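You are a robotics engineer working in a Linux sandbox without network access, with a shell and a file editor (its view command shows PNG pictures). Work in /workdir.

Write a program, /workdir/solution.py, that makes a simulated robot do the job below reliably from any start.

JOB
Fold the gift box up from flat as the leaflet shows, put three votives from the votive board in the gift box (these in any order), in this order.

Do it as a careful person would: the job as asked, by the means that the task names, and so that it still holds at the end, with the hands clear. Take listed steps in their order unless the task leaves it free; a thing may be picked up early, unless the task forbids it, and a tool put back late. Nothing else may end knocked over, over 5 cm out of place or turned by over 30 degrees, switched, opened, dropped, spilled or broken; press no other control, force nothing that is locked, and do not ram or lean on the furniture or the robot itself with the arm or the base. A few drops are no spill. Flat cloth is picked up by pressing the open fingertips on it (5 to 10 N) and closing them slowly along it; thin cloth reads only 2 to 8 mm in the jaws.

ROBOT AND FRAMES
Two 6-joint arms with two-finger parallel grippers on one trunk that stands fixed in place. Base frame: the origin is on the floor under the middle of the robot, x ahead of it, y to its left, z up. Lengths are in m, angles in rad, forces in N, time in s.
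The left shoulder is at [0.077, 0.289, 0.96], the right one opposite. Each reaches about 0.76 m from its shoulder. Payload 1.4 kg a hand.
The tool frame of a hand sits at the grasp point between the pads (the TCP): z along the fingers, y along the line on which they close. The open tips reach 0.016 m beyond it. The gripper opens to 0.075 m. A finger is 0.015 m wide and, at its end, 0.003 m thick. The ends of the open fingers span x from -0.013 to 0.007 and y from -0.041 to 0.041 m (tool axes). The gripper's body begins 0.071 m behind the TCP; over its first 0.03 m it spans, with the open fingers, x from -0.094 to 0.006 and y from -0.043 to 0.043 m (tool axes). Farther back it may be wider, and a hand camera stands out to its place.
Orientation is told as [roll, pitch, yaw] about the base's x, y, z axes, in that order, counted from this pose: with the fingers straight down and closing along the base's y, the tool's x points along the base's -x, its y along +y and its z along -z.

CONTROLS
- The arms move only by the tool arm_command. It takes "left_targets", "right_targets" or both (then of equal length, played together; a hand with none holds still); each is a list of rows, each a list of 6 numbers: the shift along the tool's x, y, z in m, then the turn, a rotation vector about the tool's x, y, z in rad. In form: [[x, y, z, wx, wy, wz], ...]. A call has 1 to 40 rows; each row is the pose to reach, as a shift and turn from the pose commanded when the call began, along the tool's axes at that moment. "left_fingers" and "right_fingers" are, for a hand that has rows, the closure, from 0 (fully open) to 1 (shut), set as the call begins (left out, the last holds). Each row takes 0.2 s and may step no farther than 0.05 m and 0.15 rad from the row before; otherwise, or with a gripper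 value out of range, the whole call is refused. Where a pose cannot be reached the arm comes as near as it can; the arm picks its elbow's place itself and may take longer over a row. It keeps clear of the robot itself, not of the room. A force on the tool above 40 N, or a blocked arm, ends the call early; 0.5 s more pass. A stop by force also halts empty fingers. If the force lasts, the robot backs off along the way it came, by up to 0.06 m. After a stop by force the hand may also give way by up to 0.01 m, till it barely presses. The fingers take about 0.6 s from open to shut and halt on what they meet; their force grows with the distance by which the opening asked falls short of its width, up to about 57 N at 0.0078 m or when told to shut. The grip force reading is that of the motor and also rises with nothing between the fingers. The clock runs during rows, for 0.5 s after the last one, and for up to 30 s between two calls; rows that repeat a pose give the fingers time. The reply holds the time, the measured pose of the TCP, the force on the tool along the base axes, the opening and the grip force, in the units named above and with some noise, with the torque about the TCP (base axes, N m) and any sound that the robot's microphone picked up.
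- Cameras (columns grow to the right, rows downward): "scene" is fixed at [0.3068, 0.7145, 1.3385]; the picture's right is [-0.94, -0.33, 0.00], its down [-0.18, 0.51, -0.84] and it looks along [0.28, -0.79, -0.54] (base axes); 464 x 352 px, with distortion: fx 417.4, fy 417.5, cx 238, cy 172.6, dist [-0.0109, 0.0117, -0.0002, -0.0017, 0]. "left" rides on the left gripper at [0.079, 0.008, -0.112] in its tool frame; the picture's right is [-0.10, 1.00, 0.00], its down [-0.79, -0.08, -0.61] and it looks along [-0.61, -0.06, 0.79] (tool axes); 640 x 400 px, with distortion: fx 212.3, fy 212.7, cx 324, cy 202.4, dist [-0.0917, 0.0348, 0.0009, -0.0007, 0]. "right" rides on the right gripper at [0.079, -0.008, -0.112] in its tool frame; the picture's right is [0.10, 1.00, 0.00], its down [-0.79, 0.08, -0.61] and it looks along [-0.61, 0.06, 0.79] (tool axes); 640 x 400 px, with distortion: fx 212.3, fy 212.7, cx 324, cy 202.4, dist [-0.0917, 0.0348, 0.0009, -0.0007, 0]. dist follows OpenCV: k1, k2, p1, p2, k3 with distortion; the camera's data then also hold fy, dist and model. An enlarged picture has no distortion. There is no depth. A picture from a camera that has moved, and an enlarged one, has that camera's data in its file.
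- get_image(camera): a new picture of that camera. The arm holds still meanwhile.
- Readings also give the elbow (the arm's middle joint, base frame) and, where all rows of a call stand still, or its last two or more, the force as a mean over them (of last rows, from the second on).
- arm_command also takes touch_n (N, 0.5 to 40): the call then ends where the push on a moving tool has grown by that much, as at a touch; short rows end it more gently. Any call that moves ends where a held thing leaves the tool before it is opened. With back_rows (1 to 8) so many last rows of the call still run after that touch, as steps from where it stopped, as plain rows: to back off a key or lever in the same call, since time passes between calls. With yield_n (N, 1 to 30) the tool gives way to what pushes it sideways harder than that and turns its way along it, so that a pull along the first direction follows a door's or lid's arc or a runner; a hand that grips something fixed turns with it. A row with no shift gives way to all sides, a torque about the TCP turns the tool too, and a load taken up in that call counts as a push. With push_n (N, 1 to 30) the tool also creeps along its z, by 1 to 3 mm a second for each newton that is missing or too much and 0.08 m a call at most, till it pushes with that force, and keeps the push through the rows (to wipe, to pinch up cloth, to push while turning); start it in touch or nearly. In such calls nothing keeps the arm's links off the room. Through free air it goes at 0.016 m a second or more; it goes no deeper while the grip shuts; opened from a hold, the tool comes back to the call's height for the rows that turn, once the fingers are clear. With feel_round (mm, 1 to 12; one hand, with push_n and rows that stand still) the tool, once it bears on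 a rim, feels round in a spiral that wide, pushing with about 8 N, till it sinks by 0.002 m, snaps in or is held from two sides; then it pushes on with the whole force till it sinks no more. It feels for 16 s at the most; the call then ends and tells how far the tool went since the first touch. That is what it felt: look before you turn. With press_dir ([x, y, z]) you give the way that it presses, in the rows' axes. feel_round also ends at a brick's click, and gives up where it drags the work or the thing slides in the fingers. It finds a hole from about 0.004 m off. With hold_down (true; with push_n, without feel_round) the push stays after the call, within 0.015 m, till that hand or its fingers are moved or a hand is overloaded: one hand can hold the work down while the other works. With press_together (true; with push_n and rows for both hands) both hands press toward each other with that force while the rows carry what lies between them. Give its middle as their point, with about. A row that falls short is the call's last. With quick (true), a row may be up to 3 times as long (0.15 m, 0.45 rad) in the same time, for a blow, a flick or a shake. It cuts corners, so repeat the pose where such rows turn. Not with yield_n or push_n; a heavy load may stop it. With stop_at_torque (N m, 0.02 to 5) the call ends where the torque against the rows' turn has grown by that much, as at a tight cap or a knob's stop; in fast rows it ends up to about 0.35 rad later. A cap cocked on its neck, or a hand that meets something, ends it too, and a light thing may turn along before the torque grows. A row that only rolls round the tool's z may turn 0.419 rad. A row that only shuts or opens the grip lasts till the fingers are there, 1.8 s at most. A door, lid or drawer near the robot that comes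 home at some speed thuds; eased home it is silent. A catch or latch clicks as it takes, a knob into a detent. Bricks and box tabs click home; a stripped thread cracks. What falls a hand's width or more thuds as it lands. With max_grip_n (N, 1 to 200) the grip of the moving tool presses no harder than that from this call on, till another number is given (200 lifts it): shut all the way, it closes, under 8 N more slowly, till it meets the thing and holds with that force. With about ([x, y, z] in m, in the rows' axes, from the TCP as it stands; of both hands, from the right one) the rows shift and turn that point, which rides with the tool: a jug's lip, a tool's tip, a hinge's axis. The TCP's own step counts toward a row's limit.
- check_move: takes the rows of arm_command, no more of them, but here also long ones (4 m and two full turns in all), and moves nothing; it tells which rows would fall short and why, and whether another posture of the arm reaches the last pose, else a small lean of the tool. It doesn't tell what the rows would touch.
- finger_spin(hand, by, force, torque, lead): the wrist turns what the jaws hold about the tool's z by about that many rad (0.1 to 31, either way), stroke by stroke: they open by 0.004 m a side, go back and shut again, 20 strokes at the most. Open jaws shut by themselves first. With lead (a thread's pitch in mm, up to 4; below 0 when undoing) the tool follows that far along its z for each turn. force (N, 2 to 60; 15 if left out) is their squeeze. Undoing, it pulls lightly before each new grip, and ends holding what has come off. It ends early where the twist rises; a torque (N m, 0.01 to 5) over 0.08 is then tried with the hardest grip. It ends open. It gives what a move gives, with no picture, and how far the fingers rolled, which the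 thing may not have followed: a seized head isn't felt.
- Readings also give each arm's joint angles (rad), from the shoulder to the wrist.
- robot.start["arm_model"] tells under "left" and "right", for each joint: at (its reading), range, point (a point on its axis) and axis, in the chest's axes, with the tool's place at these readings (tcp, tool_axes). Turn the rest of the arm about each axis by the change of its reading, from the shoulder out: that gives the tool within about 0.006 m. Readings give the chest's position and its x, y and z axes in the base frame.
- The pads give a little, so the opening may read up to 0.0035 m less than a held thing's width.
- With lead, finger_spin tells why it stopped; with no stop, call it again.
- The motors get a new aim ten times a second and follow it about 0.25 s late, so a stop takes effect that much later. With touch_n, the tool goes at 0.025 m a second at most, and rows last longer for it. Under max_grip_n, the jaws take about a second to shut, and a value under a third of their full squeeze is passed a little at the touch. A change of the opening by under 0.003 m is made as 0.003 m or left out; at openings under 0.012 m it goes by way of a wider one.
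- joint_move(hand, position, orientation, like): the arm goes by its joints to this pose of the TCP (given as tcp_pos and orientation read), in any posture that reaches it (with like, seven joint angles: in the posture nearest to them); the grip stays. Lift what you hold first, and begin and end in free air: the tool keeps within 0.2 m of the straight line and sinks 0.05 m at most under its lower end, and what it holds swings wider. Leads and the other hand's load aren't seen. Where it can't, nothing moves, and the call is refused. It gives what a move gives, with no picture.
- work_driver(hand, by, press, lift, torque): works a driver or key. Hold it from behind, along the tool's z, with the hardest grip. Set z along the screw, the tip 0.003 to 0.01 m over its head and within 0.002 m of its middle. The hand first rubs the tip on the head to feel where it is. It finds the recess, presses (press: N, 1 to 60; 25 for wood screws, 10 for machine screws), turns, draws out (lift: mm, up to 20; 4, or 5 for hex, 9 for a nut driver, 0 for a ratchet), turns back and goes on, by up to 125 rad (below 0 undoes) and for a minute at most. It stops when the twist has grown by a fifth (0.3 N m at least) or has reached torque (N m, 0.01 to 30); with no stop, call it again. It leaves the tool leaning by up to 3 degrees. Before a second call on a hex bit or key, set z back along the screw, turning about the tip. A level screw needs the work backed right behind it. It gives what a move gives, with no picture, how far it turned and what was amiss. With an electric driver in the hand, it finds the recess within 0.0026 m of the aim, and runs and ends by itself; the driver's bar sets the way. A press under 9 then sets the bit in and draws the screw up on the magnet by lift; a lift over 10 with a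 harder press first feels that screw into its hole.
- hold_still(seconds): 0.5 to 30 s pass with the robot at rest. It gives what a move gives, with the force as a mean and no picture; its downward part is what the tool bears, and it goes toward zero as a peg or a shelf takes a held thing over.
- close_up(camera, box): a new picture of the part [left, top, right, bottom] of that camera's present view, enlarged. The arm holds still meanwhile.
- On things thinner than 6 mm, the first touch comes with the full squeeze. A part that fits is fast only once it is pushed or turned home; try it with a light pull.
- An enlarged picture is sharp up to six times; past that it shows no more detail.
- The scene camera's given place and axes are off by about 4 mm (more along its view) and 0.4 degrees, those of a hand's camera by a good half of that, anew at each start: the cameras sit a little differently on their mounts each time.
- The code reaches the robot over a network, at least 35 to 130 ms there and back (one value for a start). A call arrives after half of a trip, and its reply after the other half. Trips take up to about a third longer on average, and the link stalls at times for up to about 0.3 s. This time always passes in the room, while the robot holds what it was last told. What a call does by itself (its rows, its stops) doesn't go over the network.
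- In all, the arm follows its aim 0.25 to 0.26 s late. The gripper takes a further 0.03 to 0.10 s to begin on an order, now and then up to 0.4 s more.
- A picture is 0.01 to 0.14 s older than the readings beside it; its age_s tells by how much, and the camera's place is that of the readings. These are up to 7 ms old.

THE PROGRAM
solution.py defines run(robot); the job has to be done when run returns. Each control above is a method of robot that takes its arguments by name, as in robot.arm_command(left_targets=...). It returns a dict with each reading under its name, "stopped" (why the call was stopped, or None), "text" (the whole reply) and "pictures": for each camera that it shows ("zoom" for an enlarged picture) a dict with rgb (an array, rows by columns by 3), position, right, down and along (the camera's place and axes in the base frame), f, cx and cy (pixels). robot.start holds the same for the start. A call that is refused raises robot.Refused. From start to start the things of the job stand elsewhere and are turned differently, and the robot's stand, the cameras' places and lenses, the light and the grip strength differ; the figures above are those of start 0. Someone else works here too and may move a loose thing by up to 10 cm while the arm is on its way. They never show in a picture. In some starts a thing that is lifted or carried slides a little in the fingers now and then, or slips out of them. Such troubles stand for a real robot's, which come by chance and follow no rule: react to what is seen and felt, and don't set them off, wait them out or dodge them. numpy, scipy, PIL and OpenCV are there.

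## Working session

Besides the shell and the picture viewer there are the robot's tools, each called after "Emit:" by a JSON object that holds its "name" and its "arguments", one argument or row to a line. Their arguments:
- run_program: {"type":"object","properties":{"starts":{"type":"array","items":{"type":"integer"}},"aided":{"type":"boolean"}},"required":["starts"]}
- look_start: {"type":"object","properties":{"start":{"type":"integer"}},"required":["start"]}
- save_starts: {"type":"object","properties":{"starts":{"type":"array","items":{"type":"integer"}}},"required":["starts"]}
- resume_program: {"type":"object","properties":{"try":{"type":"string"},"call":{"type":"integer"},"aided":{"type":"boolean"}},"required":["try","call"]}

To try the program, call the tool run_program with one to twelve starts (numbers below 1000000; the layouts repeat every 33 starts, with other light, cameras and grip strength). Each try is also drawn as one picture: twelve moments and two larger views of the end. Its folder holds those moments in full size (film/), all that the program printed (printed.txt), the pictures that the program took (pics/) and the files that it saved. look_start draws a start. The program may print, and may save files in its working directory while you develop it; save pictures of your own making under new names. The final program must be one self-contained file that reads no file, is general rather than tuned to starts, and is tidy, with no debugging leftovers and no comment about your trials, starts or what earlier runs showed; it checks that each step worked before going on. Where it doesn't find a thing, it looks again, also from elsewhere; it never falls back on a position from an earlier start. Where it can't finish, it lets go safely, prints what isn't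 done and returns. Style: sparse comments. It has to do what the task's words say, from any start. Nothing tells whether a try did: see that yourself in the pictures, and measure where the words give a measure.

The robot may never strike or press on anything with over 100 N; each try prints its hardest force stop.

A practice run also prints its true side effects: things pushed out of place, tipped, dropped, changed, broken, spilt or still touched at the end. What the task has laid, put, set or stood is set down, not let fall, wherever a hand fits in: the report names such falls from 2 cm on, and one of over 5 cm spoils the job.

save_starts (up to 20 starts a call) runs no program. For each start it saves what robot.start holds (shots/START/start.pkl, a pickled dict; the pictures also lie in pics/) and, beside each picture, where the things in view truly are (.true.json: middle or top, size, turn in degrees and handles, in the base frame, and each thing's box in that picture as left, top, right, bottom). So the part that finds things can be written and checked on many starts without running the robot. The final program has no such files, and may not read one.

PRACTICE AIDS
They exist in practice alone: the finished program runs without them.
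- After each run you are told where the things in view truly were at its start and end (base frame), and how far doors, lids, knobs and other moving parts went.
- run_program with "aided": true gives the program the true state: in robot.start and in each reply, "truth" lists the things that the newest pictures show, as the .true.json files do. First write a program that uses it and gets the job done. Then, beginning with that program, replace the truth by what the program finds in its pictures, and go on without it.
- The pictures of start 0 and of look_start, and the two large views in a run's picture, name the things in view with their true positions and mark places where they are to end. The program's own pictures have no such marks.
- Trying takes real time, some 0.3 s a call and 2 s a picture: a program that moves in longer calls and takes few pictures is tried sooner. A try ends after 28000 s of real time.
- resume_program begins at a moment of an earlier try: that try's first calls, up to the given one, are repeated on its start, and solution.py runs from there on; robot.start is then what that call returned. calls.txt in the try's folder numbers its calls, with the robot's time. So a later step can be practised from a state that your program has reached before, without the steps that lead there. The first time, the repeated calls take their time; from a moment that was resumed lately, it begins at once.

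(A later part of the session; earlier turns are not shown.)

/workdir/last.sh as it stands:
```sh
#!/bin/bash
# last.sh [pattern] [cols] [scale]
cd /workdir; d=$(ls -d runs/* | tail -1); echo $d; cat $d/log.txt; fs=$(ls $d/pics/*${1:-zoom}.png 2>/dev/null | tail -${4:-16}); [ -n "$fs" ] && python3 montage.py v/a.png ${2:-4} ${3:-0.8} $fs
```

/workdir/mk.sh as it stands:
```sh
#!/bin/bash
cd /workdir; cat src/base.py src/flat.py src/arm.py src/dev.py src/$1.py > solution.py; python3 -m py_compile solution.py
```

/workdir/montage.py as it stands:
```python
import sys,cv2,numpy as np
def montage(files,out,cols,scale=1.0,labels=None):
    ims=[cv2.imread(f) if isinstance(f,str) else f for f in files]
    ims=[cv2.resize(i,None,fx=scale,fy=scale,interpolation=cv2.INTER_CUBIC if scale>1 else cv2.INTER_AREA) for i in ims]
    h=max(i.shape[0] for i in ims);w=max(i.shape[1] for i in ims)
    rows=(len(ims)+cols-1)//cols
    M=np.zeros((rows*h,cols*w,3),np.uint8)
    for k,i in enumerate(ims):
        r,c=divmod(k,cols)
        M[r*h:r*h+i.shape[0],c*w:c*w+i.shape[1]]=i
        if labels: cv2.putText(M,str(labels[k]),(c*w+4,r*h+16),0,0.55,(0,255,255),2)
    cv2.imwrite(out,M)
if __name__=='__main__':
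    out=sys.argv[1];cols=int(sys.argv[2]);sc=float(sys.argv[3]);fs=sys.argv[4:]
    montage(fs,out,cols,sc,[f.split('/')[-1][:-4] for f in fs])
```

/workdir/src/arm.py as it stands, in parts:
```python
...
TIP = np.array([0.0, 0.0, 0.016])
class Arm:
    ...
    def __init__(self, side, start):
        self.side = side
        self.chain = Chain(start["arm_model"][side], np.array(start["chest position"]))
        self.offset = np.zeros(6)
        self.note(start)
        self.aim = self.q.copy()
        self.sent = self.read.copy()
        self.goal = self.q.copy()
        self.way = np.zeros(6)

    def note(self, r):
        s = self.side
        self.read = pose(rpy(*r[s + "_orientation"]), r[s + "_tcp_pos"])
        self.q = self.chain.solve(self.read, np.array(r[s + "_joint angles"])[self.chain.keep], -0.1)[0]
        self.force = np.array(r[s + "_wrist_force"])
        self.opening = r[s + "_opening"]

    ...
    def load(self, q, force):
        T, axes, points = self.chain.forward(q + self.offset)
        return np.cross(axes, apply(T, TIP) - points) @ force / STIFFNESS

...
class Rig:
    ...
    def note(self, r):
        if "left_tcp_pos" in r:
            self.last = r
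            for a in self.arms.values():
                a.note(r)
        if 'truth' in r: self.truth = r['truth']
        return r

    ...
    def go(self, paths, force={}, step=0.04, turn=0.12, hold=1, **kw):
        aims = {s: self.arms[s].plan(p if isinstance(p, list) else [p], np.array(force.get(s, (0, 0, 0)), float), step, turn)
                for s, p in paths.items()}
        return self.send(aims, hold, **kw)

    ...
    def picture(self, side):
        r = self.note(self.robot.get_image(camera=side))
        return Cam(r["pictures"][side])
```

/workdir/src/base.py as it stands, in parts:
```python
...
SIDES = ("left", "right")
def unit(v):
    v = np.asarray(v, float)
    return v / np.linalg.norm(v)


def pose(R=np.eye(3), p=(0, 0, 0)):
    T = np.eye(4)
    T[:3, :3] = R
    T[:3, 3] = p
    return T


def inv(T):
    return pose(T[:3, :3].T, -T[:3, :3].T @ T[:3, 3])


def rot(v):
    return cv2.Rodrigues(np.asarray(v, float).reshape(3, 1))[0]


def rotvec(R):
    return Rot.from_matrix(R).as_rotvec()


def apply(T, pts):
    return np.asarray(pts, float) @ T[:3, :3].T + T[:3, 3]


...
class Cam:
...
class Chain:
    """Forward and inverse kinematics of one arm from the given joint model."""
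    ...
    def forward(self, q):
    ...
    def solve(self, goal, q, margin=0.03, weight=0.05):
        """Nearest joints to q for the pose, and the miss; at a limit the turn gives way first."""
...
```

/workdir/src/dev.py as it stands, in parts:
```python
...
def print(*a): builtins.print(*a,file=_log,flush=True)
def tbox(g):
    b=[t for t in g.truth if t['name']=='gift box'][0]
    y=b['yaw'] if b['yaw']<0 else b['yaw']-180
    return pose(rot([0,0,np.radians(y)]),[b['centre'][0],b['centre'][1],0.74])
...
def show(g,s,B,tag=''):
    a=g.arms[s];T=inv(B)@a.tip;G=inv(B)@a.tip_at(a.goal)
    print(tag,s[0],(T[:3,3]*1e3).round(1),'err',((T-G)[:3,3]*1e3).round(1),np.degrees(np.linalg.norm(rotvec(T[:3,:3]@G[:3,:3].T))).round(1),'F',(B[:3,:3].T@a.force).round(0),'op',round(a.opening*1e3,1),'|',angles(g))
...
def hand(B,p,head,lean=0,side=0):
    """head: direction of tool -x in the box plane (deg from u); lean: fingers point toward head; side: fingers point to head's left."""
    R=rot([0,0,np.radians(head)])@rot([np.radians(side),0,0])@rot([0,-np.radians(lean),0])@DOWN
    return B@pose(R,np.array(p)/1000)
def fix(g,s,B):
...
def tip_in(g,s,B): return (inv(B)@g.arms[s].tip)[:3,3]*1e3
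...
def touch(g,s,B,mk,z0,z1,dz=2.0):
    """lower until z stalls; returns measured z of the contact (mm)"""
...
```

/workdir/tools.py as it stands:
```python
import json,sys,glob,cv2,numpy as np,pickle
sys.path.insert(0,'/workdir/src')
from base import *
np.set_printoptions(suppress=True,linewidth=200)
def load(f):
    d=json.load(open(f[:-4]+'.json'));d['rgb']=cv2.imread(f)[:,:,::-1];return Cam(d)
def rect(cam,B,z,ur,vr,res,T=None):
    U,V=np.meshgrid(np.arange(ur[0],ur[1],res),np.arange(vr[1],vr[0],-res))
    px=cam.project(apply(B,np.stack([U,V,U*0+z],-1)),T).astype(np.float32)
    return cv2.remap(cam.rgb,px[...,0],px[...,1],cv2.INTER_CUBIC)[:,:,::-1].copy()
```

Emit:
{"name": "run_program", "arguments": {
  "starts": [23],
  "aided": true
}}

```text
start 23: the program ran to its end; ended at 35 s after 29 calls; force stops 0; side effects: none; picture: runs/016_start23/film.png
truly, at the start (base frame, m): gift box middle [0.432, 0.019, 0.741], turned -105.0 degrees; votive middle [0.434, -0.258, 0.769], turned -85.0 degrees; gift box inside top [0.436, 0.018, 0.743], turned -105.0 degrees; votive middle [0.521, -0.251, 0.769], turned -85.0 degrees; votive middle [0.347, -0.266, 0.769], turned -85.0 degrees; gift box front wall middle [0.352, 0.041, 0.741], turned to -0.0 degrees (shut 90.0, open 0.0); gift box right inner wall middle [0.383, -0.164, 0.741], turned to -0.0 degrees (shut 90.0, open 0.0); gift box right wall top middle [0.391, -0.135, 0.741], turned to -0.0 degrees (shut 90.0, open 0.0); votive board middle [0.434, -0.258, 0.743], turned -85.0 degrees; gift box right front ear middle [0.321, -0.08, 0.741], turned to -0.0 degrees (shut 90.0, open 0.0); gift box right outer wall middle [0.399, -0.107, 0.741], turned to 0.0 degrees (shut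 90.0, open 0.0); gift box left front ear middle [0.386, 0.161, 0.741], turned to -0.0 degrees (shut 90.0, open 0.0); gift box right back ear middle [0.479, -0.123, 0.741], turned to 0.0 degrees (shut 90.0, open 0.0); gift box left outer wall middle [0.466, 0.144, 0.741], turned to 0.0 degrees (shut 90.0, open 0.0); gift box back wall middle [0.513, -0.003, 0.741], turned to -0.0 degrees (shut 90.0, open 0.0); gift box left wall top middle [0.474, 0.173, 0.741], turned to -0.0 degrees (shut 90.0, open 0.0)
truly, at the end (base frame, m): gift box middle [0.362, 0.048, 0.741], turned -97.0 degrees; votive middle [0.434, -0.258, 0.769], turned -85.0 degrees; gift box inside top [0.366, 0.047, 0.743], turned -97.0 degrees; votive middle [0.521, -0.251, 0.769], turned -85.0 degrees; votive middle [0.347, -0.266, 0.769], turned -85.0 degrees; gift box front wall middle [0.28, 0.059, 0.742], turned to 0.0 degrees (shut 90.0, open 0.0); gift box back wall middle [0.445, 0.037, 0.742], turned to 0.0 degrees (shut 90.0, open 0.0); gift box right inner wall middle [0.338, -0.14, 0.742], turned to 0.0 degrees (shut 90.0, open 0.0); gift box left outer wall middle [0.379, 0.177, 0.742], turned to 0.0 degrees (shut 90.0, open 0.0); gift box right wall top middle [0.342, -0.111, 0.742], turned to 0.0 degrees (shut 90.0, open 0.0); gift box right outer wall middle [0.345, -0.081, 0.742], turned to 0.0 degrees (shut 90.0, open 0.0); gift box left front ear middle [0.297, 0.182, 0.742], turned to 0.0 degrees (shut 90.0, open 0.0); gift box right front ear middle [0.265, -0.065, 0.742], turned to 0.0 degrees (shut 90.0, open 0.0); gift box left wall top middle [0.383, 0.206, 0.742], turned to -0.0 degrees (shut 90.0, open 0.0); gift box left back ear middle [0.459, 0.161, 0.742], turned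 to 0.0 degrees (shut 90.0, open 0.0); gift box right back ear middle [0.427, -0.086, 0.742], turned to 0.0 degrees (shut 90.0, open 0.0)
truly, parts that move: gift box front wall turns from 90 (shut) to 0 (open) degrees: -0 at the start, -0 to -0 on the way, 0 at the end; gift box right inner wall turns from 90 (shut) to 0 (open) degrees: -0 at the start, -0 to -0 on the way, 0 at the end; gift box right wall top turns from 90 (shut) to 0 (open) degrees: -0 at the start, -0 to -0 on the way, 0 at the end; gift box right front ear turns from 90 (shut) to 0 (open) degrees: -0 at the start, -0 to -0 on the way, 0 at the end; gift box right outer wall turns from 90 (shut) to 0 (open) degrees: 0 at the start, 0 to 0 on the way, 0 at the end; gift box left front ear turns from 90 (shut) to 0 (open) degrees: -0 at the start, -0 to -0 on the way, 0 at the end; gift box right back ear turns from 90 (shut) to 0 (open) degrees: 0 at the start, 0 to 0 on the way, 0 at the end; gift box left outer wall turns from 90 (shut) to 0 (open) degrees: 0 at the start, 0 to 0 on the way, 0 at the end
```

```bash
cd /workdir; ./last.sh left 3 0.7 1; tail -3 runs/016*/calls.txt
```

```text
runs/016_start23
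fix left 189 0.16 [-7.  -3.5 -3.4] [-1.5  1.9 -2.5  3.7 -1.7 -0.2]
fix right 182 0.13 [-2.6  3.1  1.2] [ 1.3 -0.1 -0.  -0.8  2.8  0.9]
touch left [(8.0, 8.3, 1.3), (6.0, 8.0, 0.4), (4.0, 4.1, 0.8), (2.0, 3.5, 1.8), (0.0, 3.3, 2.5), (-2.0, 3.2, 2.9)]
press l [-0.9  1.8  3. ] err [-0.9  1.8 -0.2] 0.7 F [1. 1. 4.] op 75.1 |  box [0.432, 0.019, 0.741] -105 t0
drag l [2.6 6.8 2.7] err [ 2.6  6.8 -0.5] 1.7 F [-0.  5.  7.] op 74.8 |  box [0.432, 0.019, 0.741] -105 t0
   rel [ 1.6 -2.3  2.7]
drag l [2.8 5.  2.4] err [ 2.8  5.  -0.8] 1.6 F [1. 4. 8.] op 74.8 |  box [0.424, 0.022, 0.741] -105 t0
   rel [ 1.9 -4.8  2.4]
drag l [ 1.9 -1.2  2.4] err [ 1.9 -1.2 -0.8] 0.7 F [1. 4. 8.] op 74.8 |  box [0.412, 0.027, 0.741] -104 t0
   rel [ 2.2 -7.4  2.4]
drag l [ 0.5 -4.   2.6] err [ 0.5 -4.  -0.6] 0.7 F [2. 6. 9.] op 74.8 |  box [0.403, 0.031, 0.741] -103 t0
   rel [ 1.7 -9.7  2.6]
drag l [ 0.5 -4.4  2.6] err [ 0.5 -4.4 -0.6] 0.9 F [2. 5. 9.] op 74.8 |  box [0.395, 0.034, 0.742] -102 t0
   rel [  1.7 -10.8   2.6]
drag l [ 0.6 -3.8  2.7] err [ 0.6 -3.8 -0.5] 0.7 F [1. 5. 8.] op 74.8 |  box [0.389, 0.037, 0.741] -101 t0
   rel [  2.1 -12.8   2.7]
drag l [ 0.8 -2.5  2.9] err [ 0.8 -2.5 -0.3] 0.7 F [1. 5. 9.] op 74.8 |  box [0.383, 0.039, 0.741] -100 t0
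   rel [  1.5 -14.4   2.9]
drag l [ 1.1 -1.5  3. ] err [ 1.1 -1.5 -0.2] 0.6 F [1. 5. 8.] op 74.8 |  box [0.376, 0.042, 0.742] -99 t0
   rel [  1.6 -15.1   3. ]
drag l [ 0.6 -2.2  3. ] err [ 0.6 -2.2 -0.2] 0.5 F [1. 5. 9.] op 74.8 |  box [0.369, 0.045, 0.741] -98 t0
   rel [  1.1 -17.5   3. ]
drag l [ 0.6 -1.8  3.1] err [ 0.6 -1.8 -0.1] 0.3 F [1. 6. 9.] op 74.8 |  box [0.362, 0.048, 0.741] -97 t0
   rel [  0.9 -18.8   3.1]
relax l [2.5 1.3 5.6] err [1.9 3.1 2.4] 0.9 F [1. 2. 0.] op 75.1 |  box [0.362, 0.048, 0.741] -97 t0
up l [  4.3 -18.5  84.1] err [ 1.9 -2.9 -1.4] 0.7 F [-0.  1. -2.] op 75.1 |  box [0.362, 0.048, 0.741] -97 t0
27 32.1 s arm_command
28 34.7 s arm_command
29 34.9 s get_image
```

```bash
cd /workdir; cat >> src/dev.py <<'E'
import pickle,glob
class Counted:
    def __init__(s,robot,n=0): s._r=robot;s.n=n;s.start=robot.start;s.Refused=robot.Refused
    def __getattr__(s,k):
        f=getattr(s._r,k)
        def call(*a,**kw):
            s.n+=1;return f(*a,**kw)
        return call
KEEP=('offset','aim','sent','goal','way')
def save(g,name,**extra):
    st={k:v for k,v in g.robot.start.items() if k!='pictures'}
    pickle.dump(dict(start=st,n=g.robot.n,arms={s:{k:getattr(a,k) for k in KEEP} for s,a in g.arms.items()},extra=extra,scene=g.scene.__dict__),open(f'ck_{name}.pkl','wb'))
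    print('CHECK',name,'call',g.robot.n)
def begin(robot,run=None,name=None):
    robot=Counted(robot)
    if run is None:
        g=Rig(robot);g.scene=Cam(robot.start['pictures']['scene']);return g
    d=pickle.load(open(glob.glob(f'/workdir/runs/{run}_*/ck_{name}.pkl')[0],'rb'))
    now=robot.start;robot.start=d['start'];robot.n=d['n']
    g=Rig(robot);g.note(now);g.scene=Cam.__new__(Cam);g.scene.__dict__.update(d['scene'])
    for s,a in g.arms.items(): a.__dict__.update(d['arms'][s])
    g.extra=d['extra'];return g
def drag(g,s,B2,O,F=12,p=(0,0)):
    Z=np.array([0,0,1.]);B=tbox(g)
    H=lambda z,B=B:hand(B,(*p,z),*O)
    g.go({s:H(30)},fingers={s:0})
    z=touch(g,s,B,H,9,-12)
    g.go({s:H(z)},force={s:-Z*F})
    for k in range(3):
        B=tbox(g);d=B2[:3,3]-B[:3,3]
        if np.linalg.norm(d)<0.006: break
        T=B2@inv(B)@g.arms[s].tip;T[2,3]=H(z)[2,3]
        g.go({s:T},force={s:-Z*F+unit(d)*F*0.5},step=0.012,turn=0.04);show(g,s,B2,'drag');print('   rel',tip_in(g,s,tbox(g)).round(1))
    g.go({s:g.arms[s].tip},step=0.01)
    g.go({s:pose(p=(0,0,.08))@g.arms[s].tip},step=0.02);g.picture(s)
    return tbox(g)
E
cat > src/e9.py <<'E'
def run(robot):
    g=begin(robot);B=tbox(g)
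    L,R='left','right'
    g.go({L:hand(B,(-60,0,90),40,25),R:hand(B,(150,-70,90),150,20)},fingers={L:0,R:0})
    for s in SIDES: fix(g,s,B)
    g.go({R:hand(B,(220,-100,120),150,20)},fingers={R:0})
    B=drag(g,L,pose(rot([0,0,-np.pi/2]),[0.42,0.06,.74]),(55,25))
    g.go({L:hand(B,(-100,-100,90),10,10)})
    H=lambda z:hand(B,(60,0,z),160,38)
    g.go({R:H(30)})
    zh=touch(g,R,B,H,10,-12)
    g.go({R:H(zh)},force={R:(0,0,-12)});show(g,R,B,'hold')
    u=-60;O=(0,15,35)
    g.go({L:[hand(B,(u,-135,60),*O),hand(B,(u,-130,-18),*O)]},step=0.02,fingers={L:1});g.go({L:hand(B,(u,-104,-18),*O)},step=0.01);g.picture(L);show(g,L,B,'under')
    save(g,'under',B=B)
    def at(a,r=42,d=4):
        t=np.radians(a);return hand(B,(u,-56.5-r*np.cos(t)-d*np.sin(t),1.5+r*np.sin(t)-d*np.cos(t)),0,15,35)
    last=-20
    for top in (15,30,45,60,90,110,130,150):
        g.go({L:[at(a) for a in np.arange(last,top+1,5)]},step=0.01);show(g,L,B,f'fold{top}')
        if top in(45,110): g.picture(L)
        last=max(-15,top-70)
        g.go({L:[at(a) for a in np.arange(top,last-1,-10)]},step=0.02);show(g,L,B,f'  back')
    for k in range(3):
        g.note(robot.hold_still(seconds=10));show(g,L,B,'10s')
    g.picture(L)
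E
./mk.sh e9
```

```text
(no output)
```

Emit:
{"name": "run_program", "arguments": {
  "starts": [21],
  "aided": true
}}

```text
start 21: the program crashed; ended at 39 s after 33 calls; force stops 0; side effects: fair box is still touched; picture: runs/017_start21/film.png
truly, at the start (base frame, m): gift box middle [0.488, 0.06, 0.741], turned -88.0 degrees; votive middle [0.445, -0.266, 0.769], turned -78.0 degrees; gift box inside top [0.492, 0.061, 0.743], turned -88.0 degrees; votive middle [0.615, -0.23, 0.769], turned -78.0 degrees; votive middle [0.53, -0.248, 0.769], turned -78.0 degrees; gift box front wall middle [0.405, 0.058, 0.741], turned to -0.0 degrees (shut 90.0, open 0.0); gift box left front ear middle [0.403, 0.182, 0.741], turned to -0.0 degrees (shut 90.0, open 0.0); gift box right front ear middle [0.41, -0.067, 0.741], turned to -0.0 degrees (shut 90.0, open 0.0); gift box left outer wall middle [0.484, 0.19, 0.741], turned to 0.0 degrees (shut 90.0, open 0.0); gift box right outer wall middle [0.492, -0.069, 0.741], turned to 0.0 degrees (shut 90.0, open 0.0); gift box left wall top middle [0.483, 0.22, 0.741], turned to -0.0 degrees (shut 90.0, open 0.0); gift box right wall top middle [0.493, -0.099, 0.741], turned to -0.0 degrees (shut 90.0, open 0.0); gift box left inner wall middle [0.482, 0.25, 0.741], turned to -0.0 degrees (shut 90.0, open 0.0); gift box right inner wall middle [0.494, -0.129, 0.741], turned to -0.0 degrees (shut 90.0, open 0.0); gift box back wall middle [0.571, 0.063, 0.741], turned to -0.0 degrees (shut 90.0, open 0.0); gift box left back ear middle [0.566, 0.188, 0.741], turned to 0.0 degrees (shut 90.0, open 0.0)
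truly, at the end (base frame, m): gift box middle [0.413, 0.059, 0.741], turned -89.0 degrees; votive middle [0.445, -0.266, 0.769], turned -78.0 degrees; gift box inside top [0.417, 0.059, 0.743], turned -89.0 degrees; votive middle [0.615, -0.23, 0.769], turned -78.0 degrees; votive middle [0.53, -0.248, 0.769], turned -78.0 degrees; gift box right outer wall middle [0.414, -0.071, 0.742], turned to 0.0 degrees (shut 90.0, open 0.0); gift box right wall top middle [0.415, -0.101, 0.742], turned to -0.0 degrees (shut 90.0, open 0.0); gift box right front ear middle [0.333, -0.066, 0.742], turned to 0.0 degrees (shut 90.0, open 0.0); gift box right back ear middle [0.496, -0.064, 0.742], turned to 0.0 degrees (shut 90.0, open 0.0); gift box left front ear middle [0.329, 0.183, 0.742], turned to 0.0 degrees (shut 90.0, open 0.0); gift box right inner wall middle [0.415, -0.13, 0.742], turned to -0.0 degrees (shut 90.0, open 0.0); gift box front wall middle [0.329, 0.058, 0.742], turned to 0.1 degrees (shut 90.0, open 0.0); gift box back wall middle [0.496, 0.06, 0.742], turned to 0.1 degrees (shut 90.0, open 0.0); gift box left outer wall middle [0.411, 0.189, 0.742], turned to 0.0 degrees (shut 90.0, open 0.0); gift box left wall top middle [0.41, 0.219, 0.742], turned to 0.0 degrees (shut 90.0, open 0.0); gift box left inner wall middle [0.41, 0.248, 0.742], turned to -0.0 degrees (shut 90.0, open 0.0)
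truly, parts that move: gift box front wall turns from 90 (shut) to 0 (open) degrees: -0 at the start, -0 to 0.1 on the way, 0.1 at the end; gift box left front ear turns from 90 (shut) to 0 (open) degrees: -0 at the start, -0 to -0 on the way, 0 at the end; gift box right front ear turns from 90 (shut) to 0 (open) degrees: -0 at the start, -0 to -0 on the way, 0 at the end; gift box left outer wall turns from 90 (shut) to 0 (open) degrees: 0 at the start, 0 to 0.1 on the way, 0 at the end; gift box right outer wall turns from 90 (shut) to 0 (open) degrees: 0 at the start, 0 to 0 on the way, 0 at the end; gift box left wall top turns from 90 (shut) to 0 (open) degrees: -0 at the start, -0 to -0 on the way, 0 at the end; gift box right wall top turns from 90 (shut) to 0 (open) degrees: -0 at the start, -0 to -0 on the way, -0 at the end; gift box left inner wall turns from 90 (shut) to 0 (open) degrees: -0 at the start, -0 to -0 on the way, -0 at the end
Traceback (most recent call last):
  File "solution.py", line 438, in run
    g.go({L:[hand(B,(u,-135,60),*O),hand(B,(u,-130,-18),*O)]},step=0.02,fingers={L:1});g.go({L:hand(B,(u,-104,-18),*O)},step=0.01);g.picture(L);show(g,L,B,'under')
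    ~~~~^^^^^^^^^^^^^^^^^^^^^^^^^^^^^^^^^^^^^^^^^^^^^^^^^^^^^^^^^^^^^^^^^^^^^^^^^^^^^^
  File "solution.py", line 310, in go
    return self.send(aims, hold, **kw)
           ~~~~~~~~~^^^^^^^^^^^^^^^^^^
  File "solution.py", line 298, in send
    raise RuntimeError("short")
RuntimeError: short
```

```bash
cd /workdir; ./last.sh left 2 0.7 4
```

```text
runs/017_start21
fix left 186 0.11 [-1.3  0.1 -3.9] [-0.2  0.5  0.1 -0.4 -0.   0.5]
fix right 200 0.12 [-17.4  -0.5   2.4] [  2.3  -3.9   6.9 -10.    0.9   2.9]
touch left [(7.0, 9.2, -0.2), (5.0, 7.9, 0.5), (3.0, 5.4, 0.5), (1.0, 3.9, 2.1), (-1.0, 3.8, 2.3), (-3.0, 3.6, 3.7)]
drag l [ -2.  -12.1   1.9] err [-5.4 -9.6 -1.7] 1.8 F [-0.  5. 13.] op 75.0 |  box [0.425, 0.066, 0.741] -88 t0
   rel [  3.4 -17.2   1.9]
drag l [  5.1 -23.3   3.2] err [ 1.7 -6.1 -0.4] 1.4 F [-1.  4. 10.] op 75.0 |  box [0.415, 0.06, 0.741] -89 t0
   rel [  4.8 -18.4   3.2]
touch right [(8.0, 8.6, 1.8), (6.0, 7.8, 2.9), (4.0, 7.8, 3.8), (2.0, 7.8, 5.6)]
hold r [64.9  1.1  6. ] err [ 4.9  1.1 -1.8] 0.7 F [-2.  2.  6.] op 74.8 |  box [0.413, 0.059, 0.741] -89 t0
  TEXT left hand out of reach, approached as far as the arm can: row 6 (row 6: the arm would meet the robot's body; short by 0.004 m and 0.017 rad)
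```

```bash
cd /workdir; cat > src/e10.py <<'E'
import time
def run(robot):
    g=begin(robot);rng=np.random.default_rng(0);W=pose(p=(0,0,.74))
    out=[];t0=time.time()
    def rows(s,Ts): return [np.r_[(inv(g.arms[s].sent)@T)[:3,3],rotvec((inv(g.arms[s].sent)@T)[:3,:3])].tolist() for T in Ts]
    g.go({'right':hand(W,(300,-450,200),0,0)})
    a=g.arms['left']
    while len(out)<260:
        head,lean,side=rng.uniform(-150,80),rng.uniform(-20,50),rng.uniform(-50,50)
        y,z=rng.uniform(-100,350),rng.choice([0,rng.uniform(-20,200)])
        Ts=[hand(W,(x,y,z),head,lean,side)@pose(p=-TIP) for x in np.arange(420,90,-10)]
        q=a.q;qs=[]
        for T in Ts:
            q,e=a.chain.solve(T,q)
            if e>1e-3:break
            qs.append(q)
        if len(qs)<12: continue
        r=robot.check_move(left_targets=rows('left',Ts[:len(qs)]))
        out.append((np.array(qs),r['text']))
        if len(out)<5: print(r['text'],{k:v for k,v in r.items() if k!='text'})
    print(time.time()-t0)
    pickle.dump(out,open('body.pkl','wb'))
E
./mk.sh e10
```

```text
(no output)
```

Emit:
{"name": "run_program", "arguments": {
  "starts": [21]
}}

```text
start 21: the program ran to its end; ended at 24 s after 261 calls; force stops 0; side effects: none; picture: runs/018_start21/film.png
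truly, at the start (base frame, m): gift box middle [0.488, 0.06, 0.741], turned -88.0 degrees; votive middle [0.445, -0.266, 0.769], turned -78.0 degrees; gift box inside top [0.492, 0.061, 0.743], turned -88.0 degrees; votive middle [0.615, -0.23, 0.769], turned -78.0 degrees; votive middle [0.53, -0.248, 0.769], turned -78.0 degrees; gift box front wall middle [0.405, 0.058, 0.741], turned to -0.0 degrees (shut 90.0, open 0.0); gift box left front ear middle [0.403, 0.182, 0.741], turned to -0.0 degrees (shut 90.0, open 0.0); gift box right front ear middle [0.41, -0.067, 0.741], turned to -0.0 degrees (shut 90.0, open 0.0); gift box left outer wall middle [0.484, 0.19, 0.741], turned to 0.0 degrees (shut 90.0, open 0.0); gift box right outer wall middle [0.492, -0.069, 0.741], turned to 0.0 degrees (shut 90.0, open 0.0); gift box left wall top middle [0.483, 0.22, 0.741], turned to -0.0 degrees (shut 90.0, open 0.0); gift box right wall top middle [0.493, -0.099, 0.741], turned to -0.0 degrees (shut 90.0, open 0.0); gift box left inner wall middle [0.482, 0.25, 0.741], turned to -0.0 degrees (shut 90.0, open 0.0); gift box right inner wall middle [0.494, -0.129, 0.741], turned to -0.0 degrees (shut 90.0, open 0.0); gift box back wall middle [0.571, 0.063, 0.741], turned to -0.0 degrees (shut 90.0, open 0.0); gift box left back ear middle [0.566, 0.188, 0.741], turned to 0.0 degrees (shut 90.0, open 0.0)
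truly, at the end (base frame, m): gift box middle [0.488, 0.06, 0.741], turned -88.0 degrees; votive middle [0.445, -0.266, 0.769], turned -78.0 degrees; gift box inside top [0.492, 0.061, 0.743], turned -88.0 degrees; votive middle [0.615, -0.23, 0.769], turned -78.0 degrees; votive middle [0.53, -0.248, 0.769], turned -78.0 degrees; gift box front wall middle [0.405, 0.058, 0.741], turned to -0.0 degrees (shut 90.0, open 0.0); gift box left front ear middle [0.403, 0.182, 0.741], turned to -0.0 degrees (shut 90.0, open 0.0); gift box right front ear middle [0.41, -0.067, 0.741], turned to -0.0 degrees (shut 90.0, open 0.0); gift box left outer wall middle [0.484, 0.19, 0.741], turned to 0.0 degrees (shut 90.0, open 0.0); gift box right outer wall middle [0.492, -0.069, 0.741], turned to 0.0 degrees (shut 90.0, open 0.0); gift box left wall top middle [0.483, 0.22, 0.741], turned to -0.0 degrees (shut 90.0, open 0.0); gift box right wall top middle [0.493, -0.099, 0.741], turned to -0.0 degrees (shut 90.0, open 0.0); gift box left inner wall middle [0.482, 0.25, 0.741], turned to -0.0 degrees (shut 90.0, open 0.0); votive board middle [0.53, -0.248, 0.743], turned -78.0 degrees; gift box right inner wall middle [0.494, -0.129, 0.741], turned to -0.0 degrees (shut 90.0, open 0.0); gift box back wall middle [0.571, 0.063, 0.741], turned to -0.0 degrees (shut 90.0, open 0.0)
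truly, parts that move: gift box front wall turns from 90 (shut) to 0 (open) degrees: -0 at the start, -0 to -0 on the way, -0 at the end; gift box left front ear turns from 90 (shut) to 0 (open) degrees: -0 at the start, -0 to -0 on the way, -0 at the end; gift box right front ear turns from 90 (shut) to 0 (open) degrees: -0 at the start, -0 to -0 on the way, -0 at the end; gift box left outer wall turns from 90 (shut) to 0 (open) degrees: 0 at the start, 0 to 0 on the way, 0 at the end; gift box right outer wall turns from 90 (shut) to 0 (open) degrees: 0 at the start, 0 to 0 on the way, 0 at the end; gift box left wall top turns from 90 (shut) to 0 (open) degrees: -0 at the start, -0 to -0 on the way, -0 at the end; gift box right wall top turns from 90 (shut) to 0 (open) degrees: -0 at the start, -0 to -0 on the way, -0 at the end; gift box left inner wall turns from 90 (shut) to 0 (open) degrees: -0 at the start, -0 to -0 on the way, -0 at the end
```

```bash
cd /workdir; ./last.sh | cut -c1-900
```

```text
runs/018_start21
every row is in reach {'stopped': None, 'every row is in reach': '', 'pictures': {}}
left hand would fall short: row 18, 19, 20, 21, 22, 23, 24, 25, 26, 27, 28, 29, 30 (row 18: the arm would meet the robot's body; short by 0.004 m and 0.0 rad; no clear posture reaches the last pose from here) {'stopped': None, 'left hand would fall short': "row 18, 19, 20, 21, 22, 23, 24, 25, 26, 27, 28, 29, 30 (row 18: the arm would meet the robot's body; short by 0.004 m and 0.0 rad; no clear posture reaches the last pose from here)", 'pictures': {}}
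every row is in reach {'stopped': None, 'every row is in reach': '', 'pictures': {}}
left hand would fall short: row 13, 14, 15, 16, 17, 18, 19, 20, 21, 22, 23, 24, 25, 26, 27, 28, 29, 30, 31, 32, 33 (row 13: the arm would meet the robot's body; short by 0.011 m and 0.0 rad; no clear posture reaches the last pose from here) {'stopped': None, 'left hand would fall short': "row 13, 14, 15, 16, 17, 18, 19, 20, 21, 22, 23, 24, 25, 26, 27, 28, 29, 30, 31, 32, 33 (row 13: the arm would meet the robot's body; short by 0.011 m and 0.0 rad; no clear posture reaches the last pose from here)", 'pictures': {}}
62.956756830215454
```

```bash
cd /workdir; cat > body.py <<'E'
from tools import *
import re
st=pickle.load(open('shots/21/start.pkl','rb'));ch=Chain(st['arm_model']['left'],np.array(st['chest position']))
D=pickle.load(open('runs/018_start21/body.pkl','rb'))
from collections import Counter
print(Counter(re.sub(r'[\d.]+','',t.split('(')[-1].split(';')[0]) for q,t in D))
B=[];F=[]
for qs,t in D:
    m=re.search(r"\(row (\d+): the arm would meet the robot's body; short by ([\d.]+) m",t)
    if m:
        k=int(m[1])-1
        if k==0 or float(m[2])>0.0135: continue
        s=min(1,float(m[2])/0.01);B.append(qs[k]+(qs[k-1]-qs[k])*s);F+=list(qs[:k-1][::-3])
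    elif 'every' in t: F+=list(qs[::-3])
pickle.dump((B,F),open('bodyBF.pkl','wb'))
print(len(B),len(F))
for q in B[:200:4]:
    T,ax,p=ch.forward(q);c=apply(T,[.079,.008,-.112]);b=apply(T,[-.0445,0,-.09])
    print((T[:3,3]*1e3).round(),'cam',(c*1e3).round(),'body',(b*1e3).round(),'J5',(p[5]*1e3).round(),(p[4]*1e3).round(),'J4',(p[3]*1e3).round())
E
python3 body.py
```

```text
Counter({"row : the arm would meet the robot's body": 232, 'every row is in reach': 28})
228 1584
[246. 321. 913.] cam [123. 348. 969.] body [ 236.  315. 1013.] J5 [ 214.  317. 1048.] [ 230.  322. 1098.] J4 [ 158.  313. 1141.]
[219. 192. 751.] cam [170. 319. 773.] body [244. 239. 836.] J5 [242. 270. 863.] [279. 296. 890.] J4 [233. 296. 960.]
[202. 100. 867.] cam [119. 207. 886.] body [179. 127. 961.] J5 [159. 149. 989.] [ 157.  146. 1042.] J4 [ 114.  214. 1064.]
[202. -58. 755.] cam [148. -54. 881.] body [245.   1. 823.] J5 [249.  16. 861.] [275.  -1. 904.] J4 [242.  46. 965.]
[146. 229. 917.] cam [ 11. 214. 937.] body [114. 163. 987.] J5 [  85.  143. 1007.] [ 61.  97. 997.] J4 [  61.   73. 1077.]
[289. -61. 753.] cam [188. -12. 833.] body [ 269. -108.  840.] J5 [ 247. -114.  874.] [ 244. -155.  907.] J4 [ 227. -114.  978.]
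[233. -47. 756.] cam [196.  41. 854.] body [238. -77. 851.] J5 [233. -72. 892.] [ 244. -103.  933.] J4 [ 223.  -57. 1000.]
[247. 167. 756.] cam [187. 246. 850.] body [277. 159. 851.] J5 [275. 168. 891.] [307. 155. 931.] J4 [263. 181. 999.]
[240.  60. 808.] cam [195. 113. 926.] body [231.  -1. 887.] J5 [220.  -9. 926.] [228. -52. 956.] J4 [ 214.  -22. 1033.]
[301.  51. 751.] cam [192. 122. 795.] body [311. 109. 832.] J5 [297. 135. 861.] [310. 141. 912.] J4 [244. 183. 941.]
[178. 270. 886.] cam [ 97. 222. 986.] body [200. 295. 980.] J5 [ 194.  293. 1021.] [ 228.  289. 1061.] J4 [ 179.  292. 1129.]
[277. 248. 924.] cam [147. 289. 941.] body [ 224.  211. 1001.] J5 [ 190.  207. 1024.] [ 182.  183. 1070.] J4 [ 124.  238. 1097.]
[150.  10. 888.] cam [ 83.  96. 971.] body [189.  28. 978.] J5 [ 188.   45. 1016.] [ 205.   28. 1062.] J4 [ 175.   85. 1116.]
[279. 181. 753.] cam [283. 302. 817.] body [231. 190. 841.] J5 [218. 212. 873.] [237. 215. 923.] J4 [171. 247. 963.]
[311.  73. 754.] cam [189.  82. 818.] body [308.  63. 854.] J5 [289.  61. 890.] [297.  30. 932.] J4 [259.  74. 992.]
[257. 128. 756.] cam [305. 179. 874.] body [243.  75. 840.] J5 [246.  70. 881.] [273.  34. 909.] J4 [255.  56. 989.]
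[289. -38. 750.] cam [190. -47. 845.] body [281.  35. 818.] J5 [265.  53. 851.] [271.  43. 903.] J4 [223. 102. 940.]
[211. 179. 756.] cam [208. 238. 879.] body [248. 128. 834.] J5 [256. 124. 874.] [292.  94. 899.] J4 [276. 108. 980.]
[264. 138. 755.] cam [249. 219. 865.] body [216. 101. 835.] J5 [200. 105. 873.] [207.  75. 916.] J4 [175. 124. 976.]
[201.  91. 755.] cam [210. 178. 861.] body [251.  62. 837.] J5 [265.  67. 875.] [303.  43. 902.] J4 [284.  63. 982.]
[296. 239. 753.] cam [189. 176. 812.] body [270. 267. 846.] J5 [247. 264. 880.] [260. 254. 930.] J4 [189. 270. 972.]
[206.  80. 756.] cam [164.  41. 881.] body [250. 122. 836.] J5 [255. 126. 876.] [291. 105. 909.] J4 [263. 128. 985.]
[298. 352. 753.] cam [191. 342. 838.] body [291. 418. 829.] J5 [273. 433. 863.] [289. 469. 898.] J4 [249. 439. 965.]
[316.  78. 750.] cam [184. 100. 782.] body [295. 143. 823.] J5 [269. 163. 849.] [267. 167. 901.] J4 [198. 211. 916.]
[249. 189. 754.] cam [181. 259. 851.] body [301. 227. 831.] J5 [305. 247. 867.] [347. 258. 897.] J4 [309. 264. 972.]
[241. 136. 755.] cam [337. 186. 840.] body [251.  94. 845.] J5 [267.  92. 883.] [308.  63. 901.] J4 [300.  71. 985.]
[218.  62. 836.] cam [201. 158. 933.] body [211.  33. 932.] J5 [205.  40. 972.] [ 218.   11. 1014.] J4 [ 193.   58. 1079.]
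[277. 202. 756.] cam [182. 200. 855.] body [308. 207. 851.] J5 [301. 207. 892.] [333. 192. 932.] J4 [ 287.  210. 1000.]
[276. -39. 756.] cam [189. -86. 850.] body [285.  -5. 850.] J5 [275.  -5. 890.] [288. -36. 930.] J4 [259.   5. 997.]
[250. -23. 752.] cam [275. 106. 789.] body [237.   2. 848.] J5 [237.  29. 879.] [255.  26. 929.] J4 [211.  87. 967.]
[292. 105. 753.] cam [190. 116. 845.] body [291.  42. 832.] J5 [274.  26. 866.] [283. -19. 891.] J4 [265.   6. 969.]
[274. 238. 747.] cam [286. 315. 859.] body [234. 204. 832.] J5 [224. 208. 872.] [249. 192. 916.] J4 [200. 220. 978.]
[299. -28. 751.] cam [207.  36. 830.] body [245. -83. 816.] J5 [216. -88. 844.] [ 203. -129.  875.] J4 [187. -82. 942.]
[254. 249. 753.] cam [355. 227. 843.] body [242. 177. 822.] J5 [254. 156. 855.] [289. 117. 861.] J4 [296. 111. 944.]
[198. 150. 881.] cam [244. 258. 953.] body [158. 168. 971.] J5 [ 154.  190. 1006.] [ 174.  185. 1054.] J4 [ 124.  235. 1100.]
[192.  43. 878.] cam [ 85.  40. 964.] body [192. -25. 952.] J5 [175. -44. 984.] [170. -96. 996.] J4 [ 168.  -90. 1079.]
[193. -26. 749.] cam [179. 106. 785.] body [257.  12. 816.] J5 [271.  43. 840.] [309.  43. 877.] J4 [262.  91. 928.]
[308. 279. 750.] cam [191. 333. 797.] body [259. 231. 824.] J5 [228. 226. 850.] [226. 208. 899.] J4 [156. 246. 926.]
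[237. 208. 756.] cam [184. 291. 852.] body [247. 182. 852.] J5 [241. 188. 892.] [269. 172. 934.] J4 [ 224.  199. 1000.]
[217. -70. 806.] cam [145.  15. 885.] body [234. -72. 905.] J5 [226. -60. 943.] [235. -84. 989.] J4 [ 209.  -28. 1046.]
[272. 315. 754.] cam [186. 368. 848.] body [311. 355. 838.] J5 [308. 372. 875.] [343. 400. 904.] J4 [312. 389. 981.]
[321. 218. 750.] cam [221. 293. 805.] body [260. 174. 816.] J5 [227. 174. 841.] [221. 155. 890.] J4 [162. 208. 917.]
[205. 106. 765.] cam [243. 223. 826.] body [240. 101. 859.] J5 [254. 118. 894.] [297. 108. 923.] J4 [267. 132. 998.]
[275. 153. 752.] cam [190. 184. 855.] body [239.  78. 807.] J5 [215.  63. 837.] [213.  15. 859.] J4 [198.  44. 937.]
[285. 113. 753.] cam [188. 174. 828.] body [261.  73. 842.] J5 [239.  71. 877.] [242.  39. 918.] J4 [208.  88. 977.]
[236. 264. 763.] cam [177. 216. 877.] body [230. 325. 843.] J5 [220. 333. 882.] [250. 350. 922.] J4 [199. 337. 988.]
[216. 286. 804.] cam [185. 411. 851.] body [261. 318. 888.] J5 [267. 345. 918.] [307. 379. 927.] J4 [ 303.  378. 1011.]
[248. 203. 810.] cam [153. 266. 887.] body [212. 154. 890.] J5 [187. 151. 922.] [186. 116. 962.] J4 [ 152.  166. 1020.]
[293. 137. 750.] cam [188. 124. 838.] body [285.  52. 803.] J5 [266.  27. 829.] [269. -25. 836.] J4 [265. -19. 920.]
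[297.   1. 750.] cam [162. -17. 770.] body [265. -30. 841.] J5 [236. -42. 867.] [227. -89. 890.] J4 [211. -52. 964.]
```

```bash
cd /workdir; cat > body2.py <<'E'
from tools import *
from scipy.optimize import least_squares
st=pickle.load(open('shots/21/start.pkl','rb'));ch=Chain(st['arm_model']['left'],np.array(st['chest position']))
B,F=pickle.load(open('bodyBF.pkl','rb'))
def pre(Q):
    o=[ch.forward(q) for q in Q];return np.array([t[0] for t in o]),np.array([t[2] for t in o]),np.array([t[1] for t in o])
PB,PF=pre(B),pre(F)
S0=np.array([[.079,.008,-.112,.03],[-.0445,.03,-.09,.045],[-.0445,0,-.135,.04],[-.075,.03,-.085,.02],[-.01,.03,-.085,.02],[0,.04,.01,.008]])
def spheres(P,x):
    T,p,ax=P;S=x[:24].reshape(6,4);C=[];R=[]
    for k,s in enumerate(S):
        for m in ((1,-1) if k in(1,3,4,5) else (1,)):
            C.append(T[:,:3,:3]@(s[:3]*(1,m,1))+T[:,:3,3]);R.append(s[3])
    C+=[p[:,4],p[:,3],p[:,4]+ax[:,4]*x[26],];R+=[x[24],x[25],x[27]]
    return np.stack(C,1),np.array(R)
def dist(P,x):
    C,R=spheres(P,x);b=x[28:]
    def box(x1,y1,z1): 
        d=np.stack([C[...,0]-x1,np.abs(C[...,1])-y1,C[...,2]-z1],-1);return np.linalg.norm(np.maximum(d,0),axis=-1)+np.minimum(d.max(-1),0)
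    D=np.stack([box(*b[0:3]),box(*b[3:6]),box(*b[6:9])],-1)-R[:,None]
    return D.reshape(len(C),-1)
x0=np.r_[S0.ravel(),.035,.04,-.04,.035,.16,.5,.82,.11,.36,.9,.03,.05,1.3]
keep=lambda P:np.hypot(P[0][:,0,3]-.06,P[0][:,1,3]-.3)>.26
PB=[a[keep(PB)] for a in PB];PF=[a[keep(PF)] for a in PF]
f=lambda x:np.r_[dist(PB,x).min(1)/.003,np.minimum(dist(PF,x).min(1),0)/.003,(x-x0)[:28]/.01,(x-x0)[28:]/.1]
x=x0
for loss in('soft_l1','cauchy'): x=least_squares(f,x,loss=loss).x
print((x[:24].reshape(6,4)*1e3).round(),(x[24:]*1e3).round())
d=dist(PB,x);r=d.min(1);print(len(r),np.percentile(r*1e3,[0,5,25,50,75,95,100]).round(1),np.bincount(d.argmin(1)%3),np.bincount(d.argmin(1)//3))
print(np.percentile(dist(PF,x).min(1)*1e3,[0,1,5]).round(1))
E
python3 body2.py
```

```text
[[  81.    9. -120.   24.]
 [ -70.   30.  -57.   43.]
 [ -46.    1. -135.   39.]
 [ -75.   30.  -85.   20.]
 [  -7.   48.  -54.   24.]
 [   2.   43.   11.   14.]] [  35.   40.  -44.   35.  159.  500.  850.  140.  360.  856.   -7.   49. 1300.]
107 [-37.8  -9.7  -1.2   0.1   1.    3.3   8.6] [104   1   2] [52  0 16  3  0  0  3 12  6  4  0  2  9]
[-42.7   0.8   9.8]
```

```bash
cd /workdir
sed -i 's/\[0.42,0.06,.74\]/[0.445,0.06,.74]/; s/O=(0,15,35)/O=(0,15,28)/; s/0,15,35)$/0,15,28)/; s/hand(B,(u,-135,60),\*O),hand(B,(u,-130,-18),\*O)/hand(B,(u,-128,60),*O),hand(B,(u,-122,0),*O),hand(B,(u,-112,-22),*O)/; s/hand(B,(u,-104,-18),\*O)/hand(B,(u,-102,-24),*O)/' src/e9.py; ./mk.sh e9
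```

```text
(no output)
```

Emit:
{"name": "run_program", "arguments": {
  "starts": [21],
  "aided": true
}}

```text
start 21: the program ran to its end; ended at 125 s after 59 calls; force stops 2, the hardest at 42 N; side effects: fair box is still touched; picture: runs/019_start21/film.png
truly, at the start (base frame, m): gift box middle [0.488, 0.06, 0.741], turned -88.0 degrees; votive middle [0.445, -0.266, 0.769], turned -78.0 degrees; gift box inside top [0.492, 0.061, 0.743], turned -88.0 degrees; votive middle [0.615, -0.23, 0.769], turned -78.0 degrees; votive middle [0.53, -0.248, 0.769], turned -78.0 degrees; gift box front wall middle [0.405, 0.058, 0.741], turned to -0.0 degrees (shut 90.0, open 0.0); gift box left front ear middle [0.403, 0.182, 0.741], turned to -0.0 degrees (shut 90.0, open 0.0); gift box right front ear middle [0.41, -0.067, 0.741], turned to -0.0 degrees (shut 90.0, open 0.0); gift box left outer wall middle [0.484, 0.19, 0.741], turned to 0.0 degrees (shut 90.0, open 0.0); gift box right outer wall middle [0.492, -0.069, 0.741], turned to 0.0 degrees (shut 90.0, open 0.0); gift box left wall top middle [0.483, 0.22, 0.741], turned to -0.0 degrees (shut 90.0, open 0.0); gift box right wall top middle [0.493, -0.099, 0.741], turned to -0.0 degrees (shut 90.0, open 0.0); gift box left inner wall middle [0.482, 0.25, 0.741], turned to -0.0 degrees (shut 90.0, open 0.0); gift box right inner wall middle [0.494, -0.129, 0.741], turned to -0.0 degrees (shut 90.0, open 0.0); gift box back wall middle [0.571, 0.063, 0.741], turned to -0.0 degrees (shut 90.0, open 0.0); gift box left back ear middle [0.566, 0.188, 0.741], turned to 0.0 degrees (shut 90.0, open 0.0)
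truly, at the end (base frame, m): gift box middle [0.452, 0.058, 0.741], turned -90.0 degrees; votive middle [0.445, -0.266, 0.769], turned -78.0 degrees; gift box inside top [0.456, 0.058, 0.743], turned -90.0 degrees; votive middle [0.615, -0.23, 0.769], turned -78.0 degrees; votive middle [0.53, -0.248, 0.769], turned -78.0 degrees; gift box right outer wall middle [0.451, -0.072, 0.742], turned to 0.2 degrees (shut 90.0, open 0.0); gift box left front ear middle [0.372, 0.183, 0.742], turned to 0.6 degrees (shut 90.0, open 0.0); gift box right wall top middle [0.451, -0.102, 0.742], turned to -0.0 degrees (shut 90.0, open 0.0); gift box right front ear middle [0.369, -0.066, 0.742], turned to 0.3 degrees (shut 90.0, open 0.0); gift box front wall middle [0.369, 0.059, 0.741], turned to -0.0 degrees (shut 90.0, open 0.0); gift box right back ear middle [0.533, -0.067, 0.742], turned to 0.2 degrees (shut 90.0, open 0.0); gift box right inner wall middle [0.451, -0.131, 0.742], turned to -0.0 degrees (shut 90.0, open 0.0); gift box left outer wall middle [0.453, 0.188, 0.742], turned to 0.0 degrees (shut 90.0, open 0.0); gift box back wall middle [0.535, 0.057, 0.742], turned to 0.0 degrees (shut 90.0, open 0.0); gift box left wall top middle [0.454, 0.218, 0.742], turned to -0.0 degrees (shut 90.0, open 0.0); gift box left inner wall middle [0.454, 0.247, 0.742], turned to -0.0 degrees (shut 90.0, open 0.0)
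truly, parts that move: gift box front wall turns from 90 (shut) to 0 (open) degrees: -0 at the start, -0 to 5.1 on the way, -0 at the end; gift box left front ear turns from 90 (shut) to 0 (open) degrees: -0 at the start, -0 to 0.6 on the way, 0.6 at the end; gift box right front ear turns from 90 (shut) to 0 (open) degrees: -0 at the start, -0 to 0.3 on the way, 0.3 at the end; gift box left outer wall turns from 90 (shut) to 0 (open) degrees: 0 at the start, 0 to 0.1 on the way, 0 at the end; gift box right outer wall turns from 90 (shut) to 0 (open) degrees: 0 at the start, 0 to 0.3 on the way, 0.2 at the end; gift box left wall top turns from 90 (shut) to 0 (open) degrees: -0 at the start, -0 to -0 on the way, -0 at the end; gift box right wall top turns from 90 (shut) to 0 (open) degrees: -0 at the start, -0 to -0 on the way, -0 at the end; gift box left inner wall turns from 90 (shut) to 0 (open) degrees: -0 at the start, -0 to -0 on the way, -0 at the end
```

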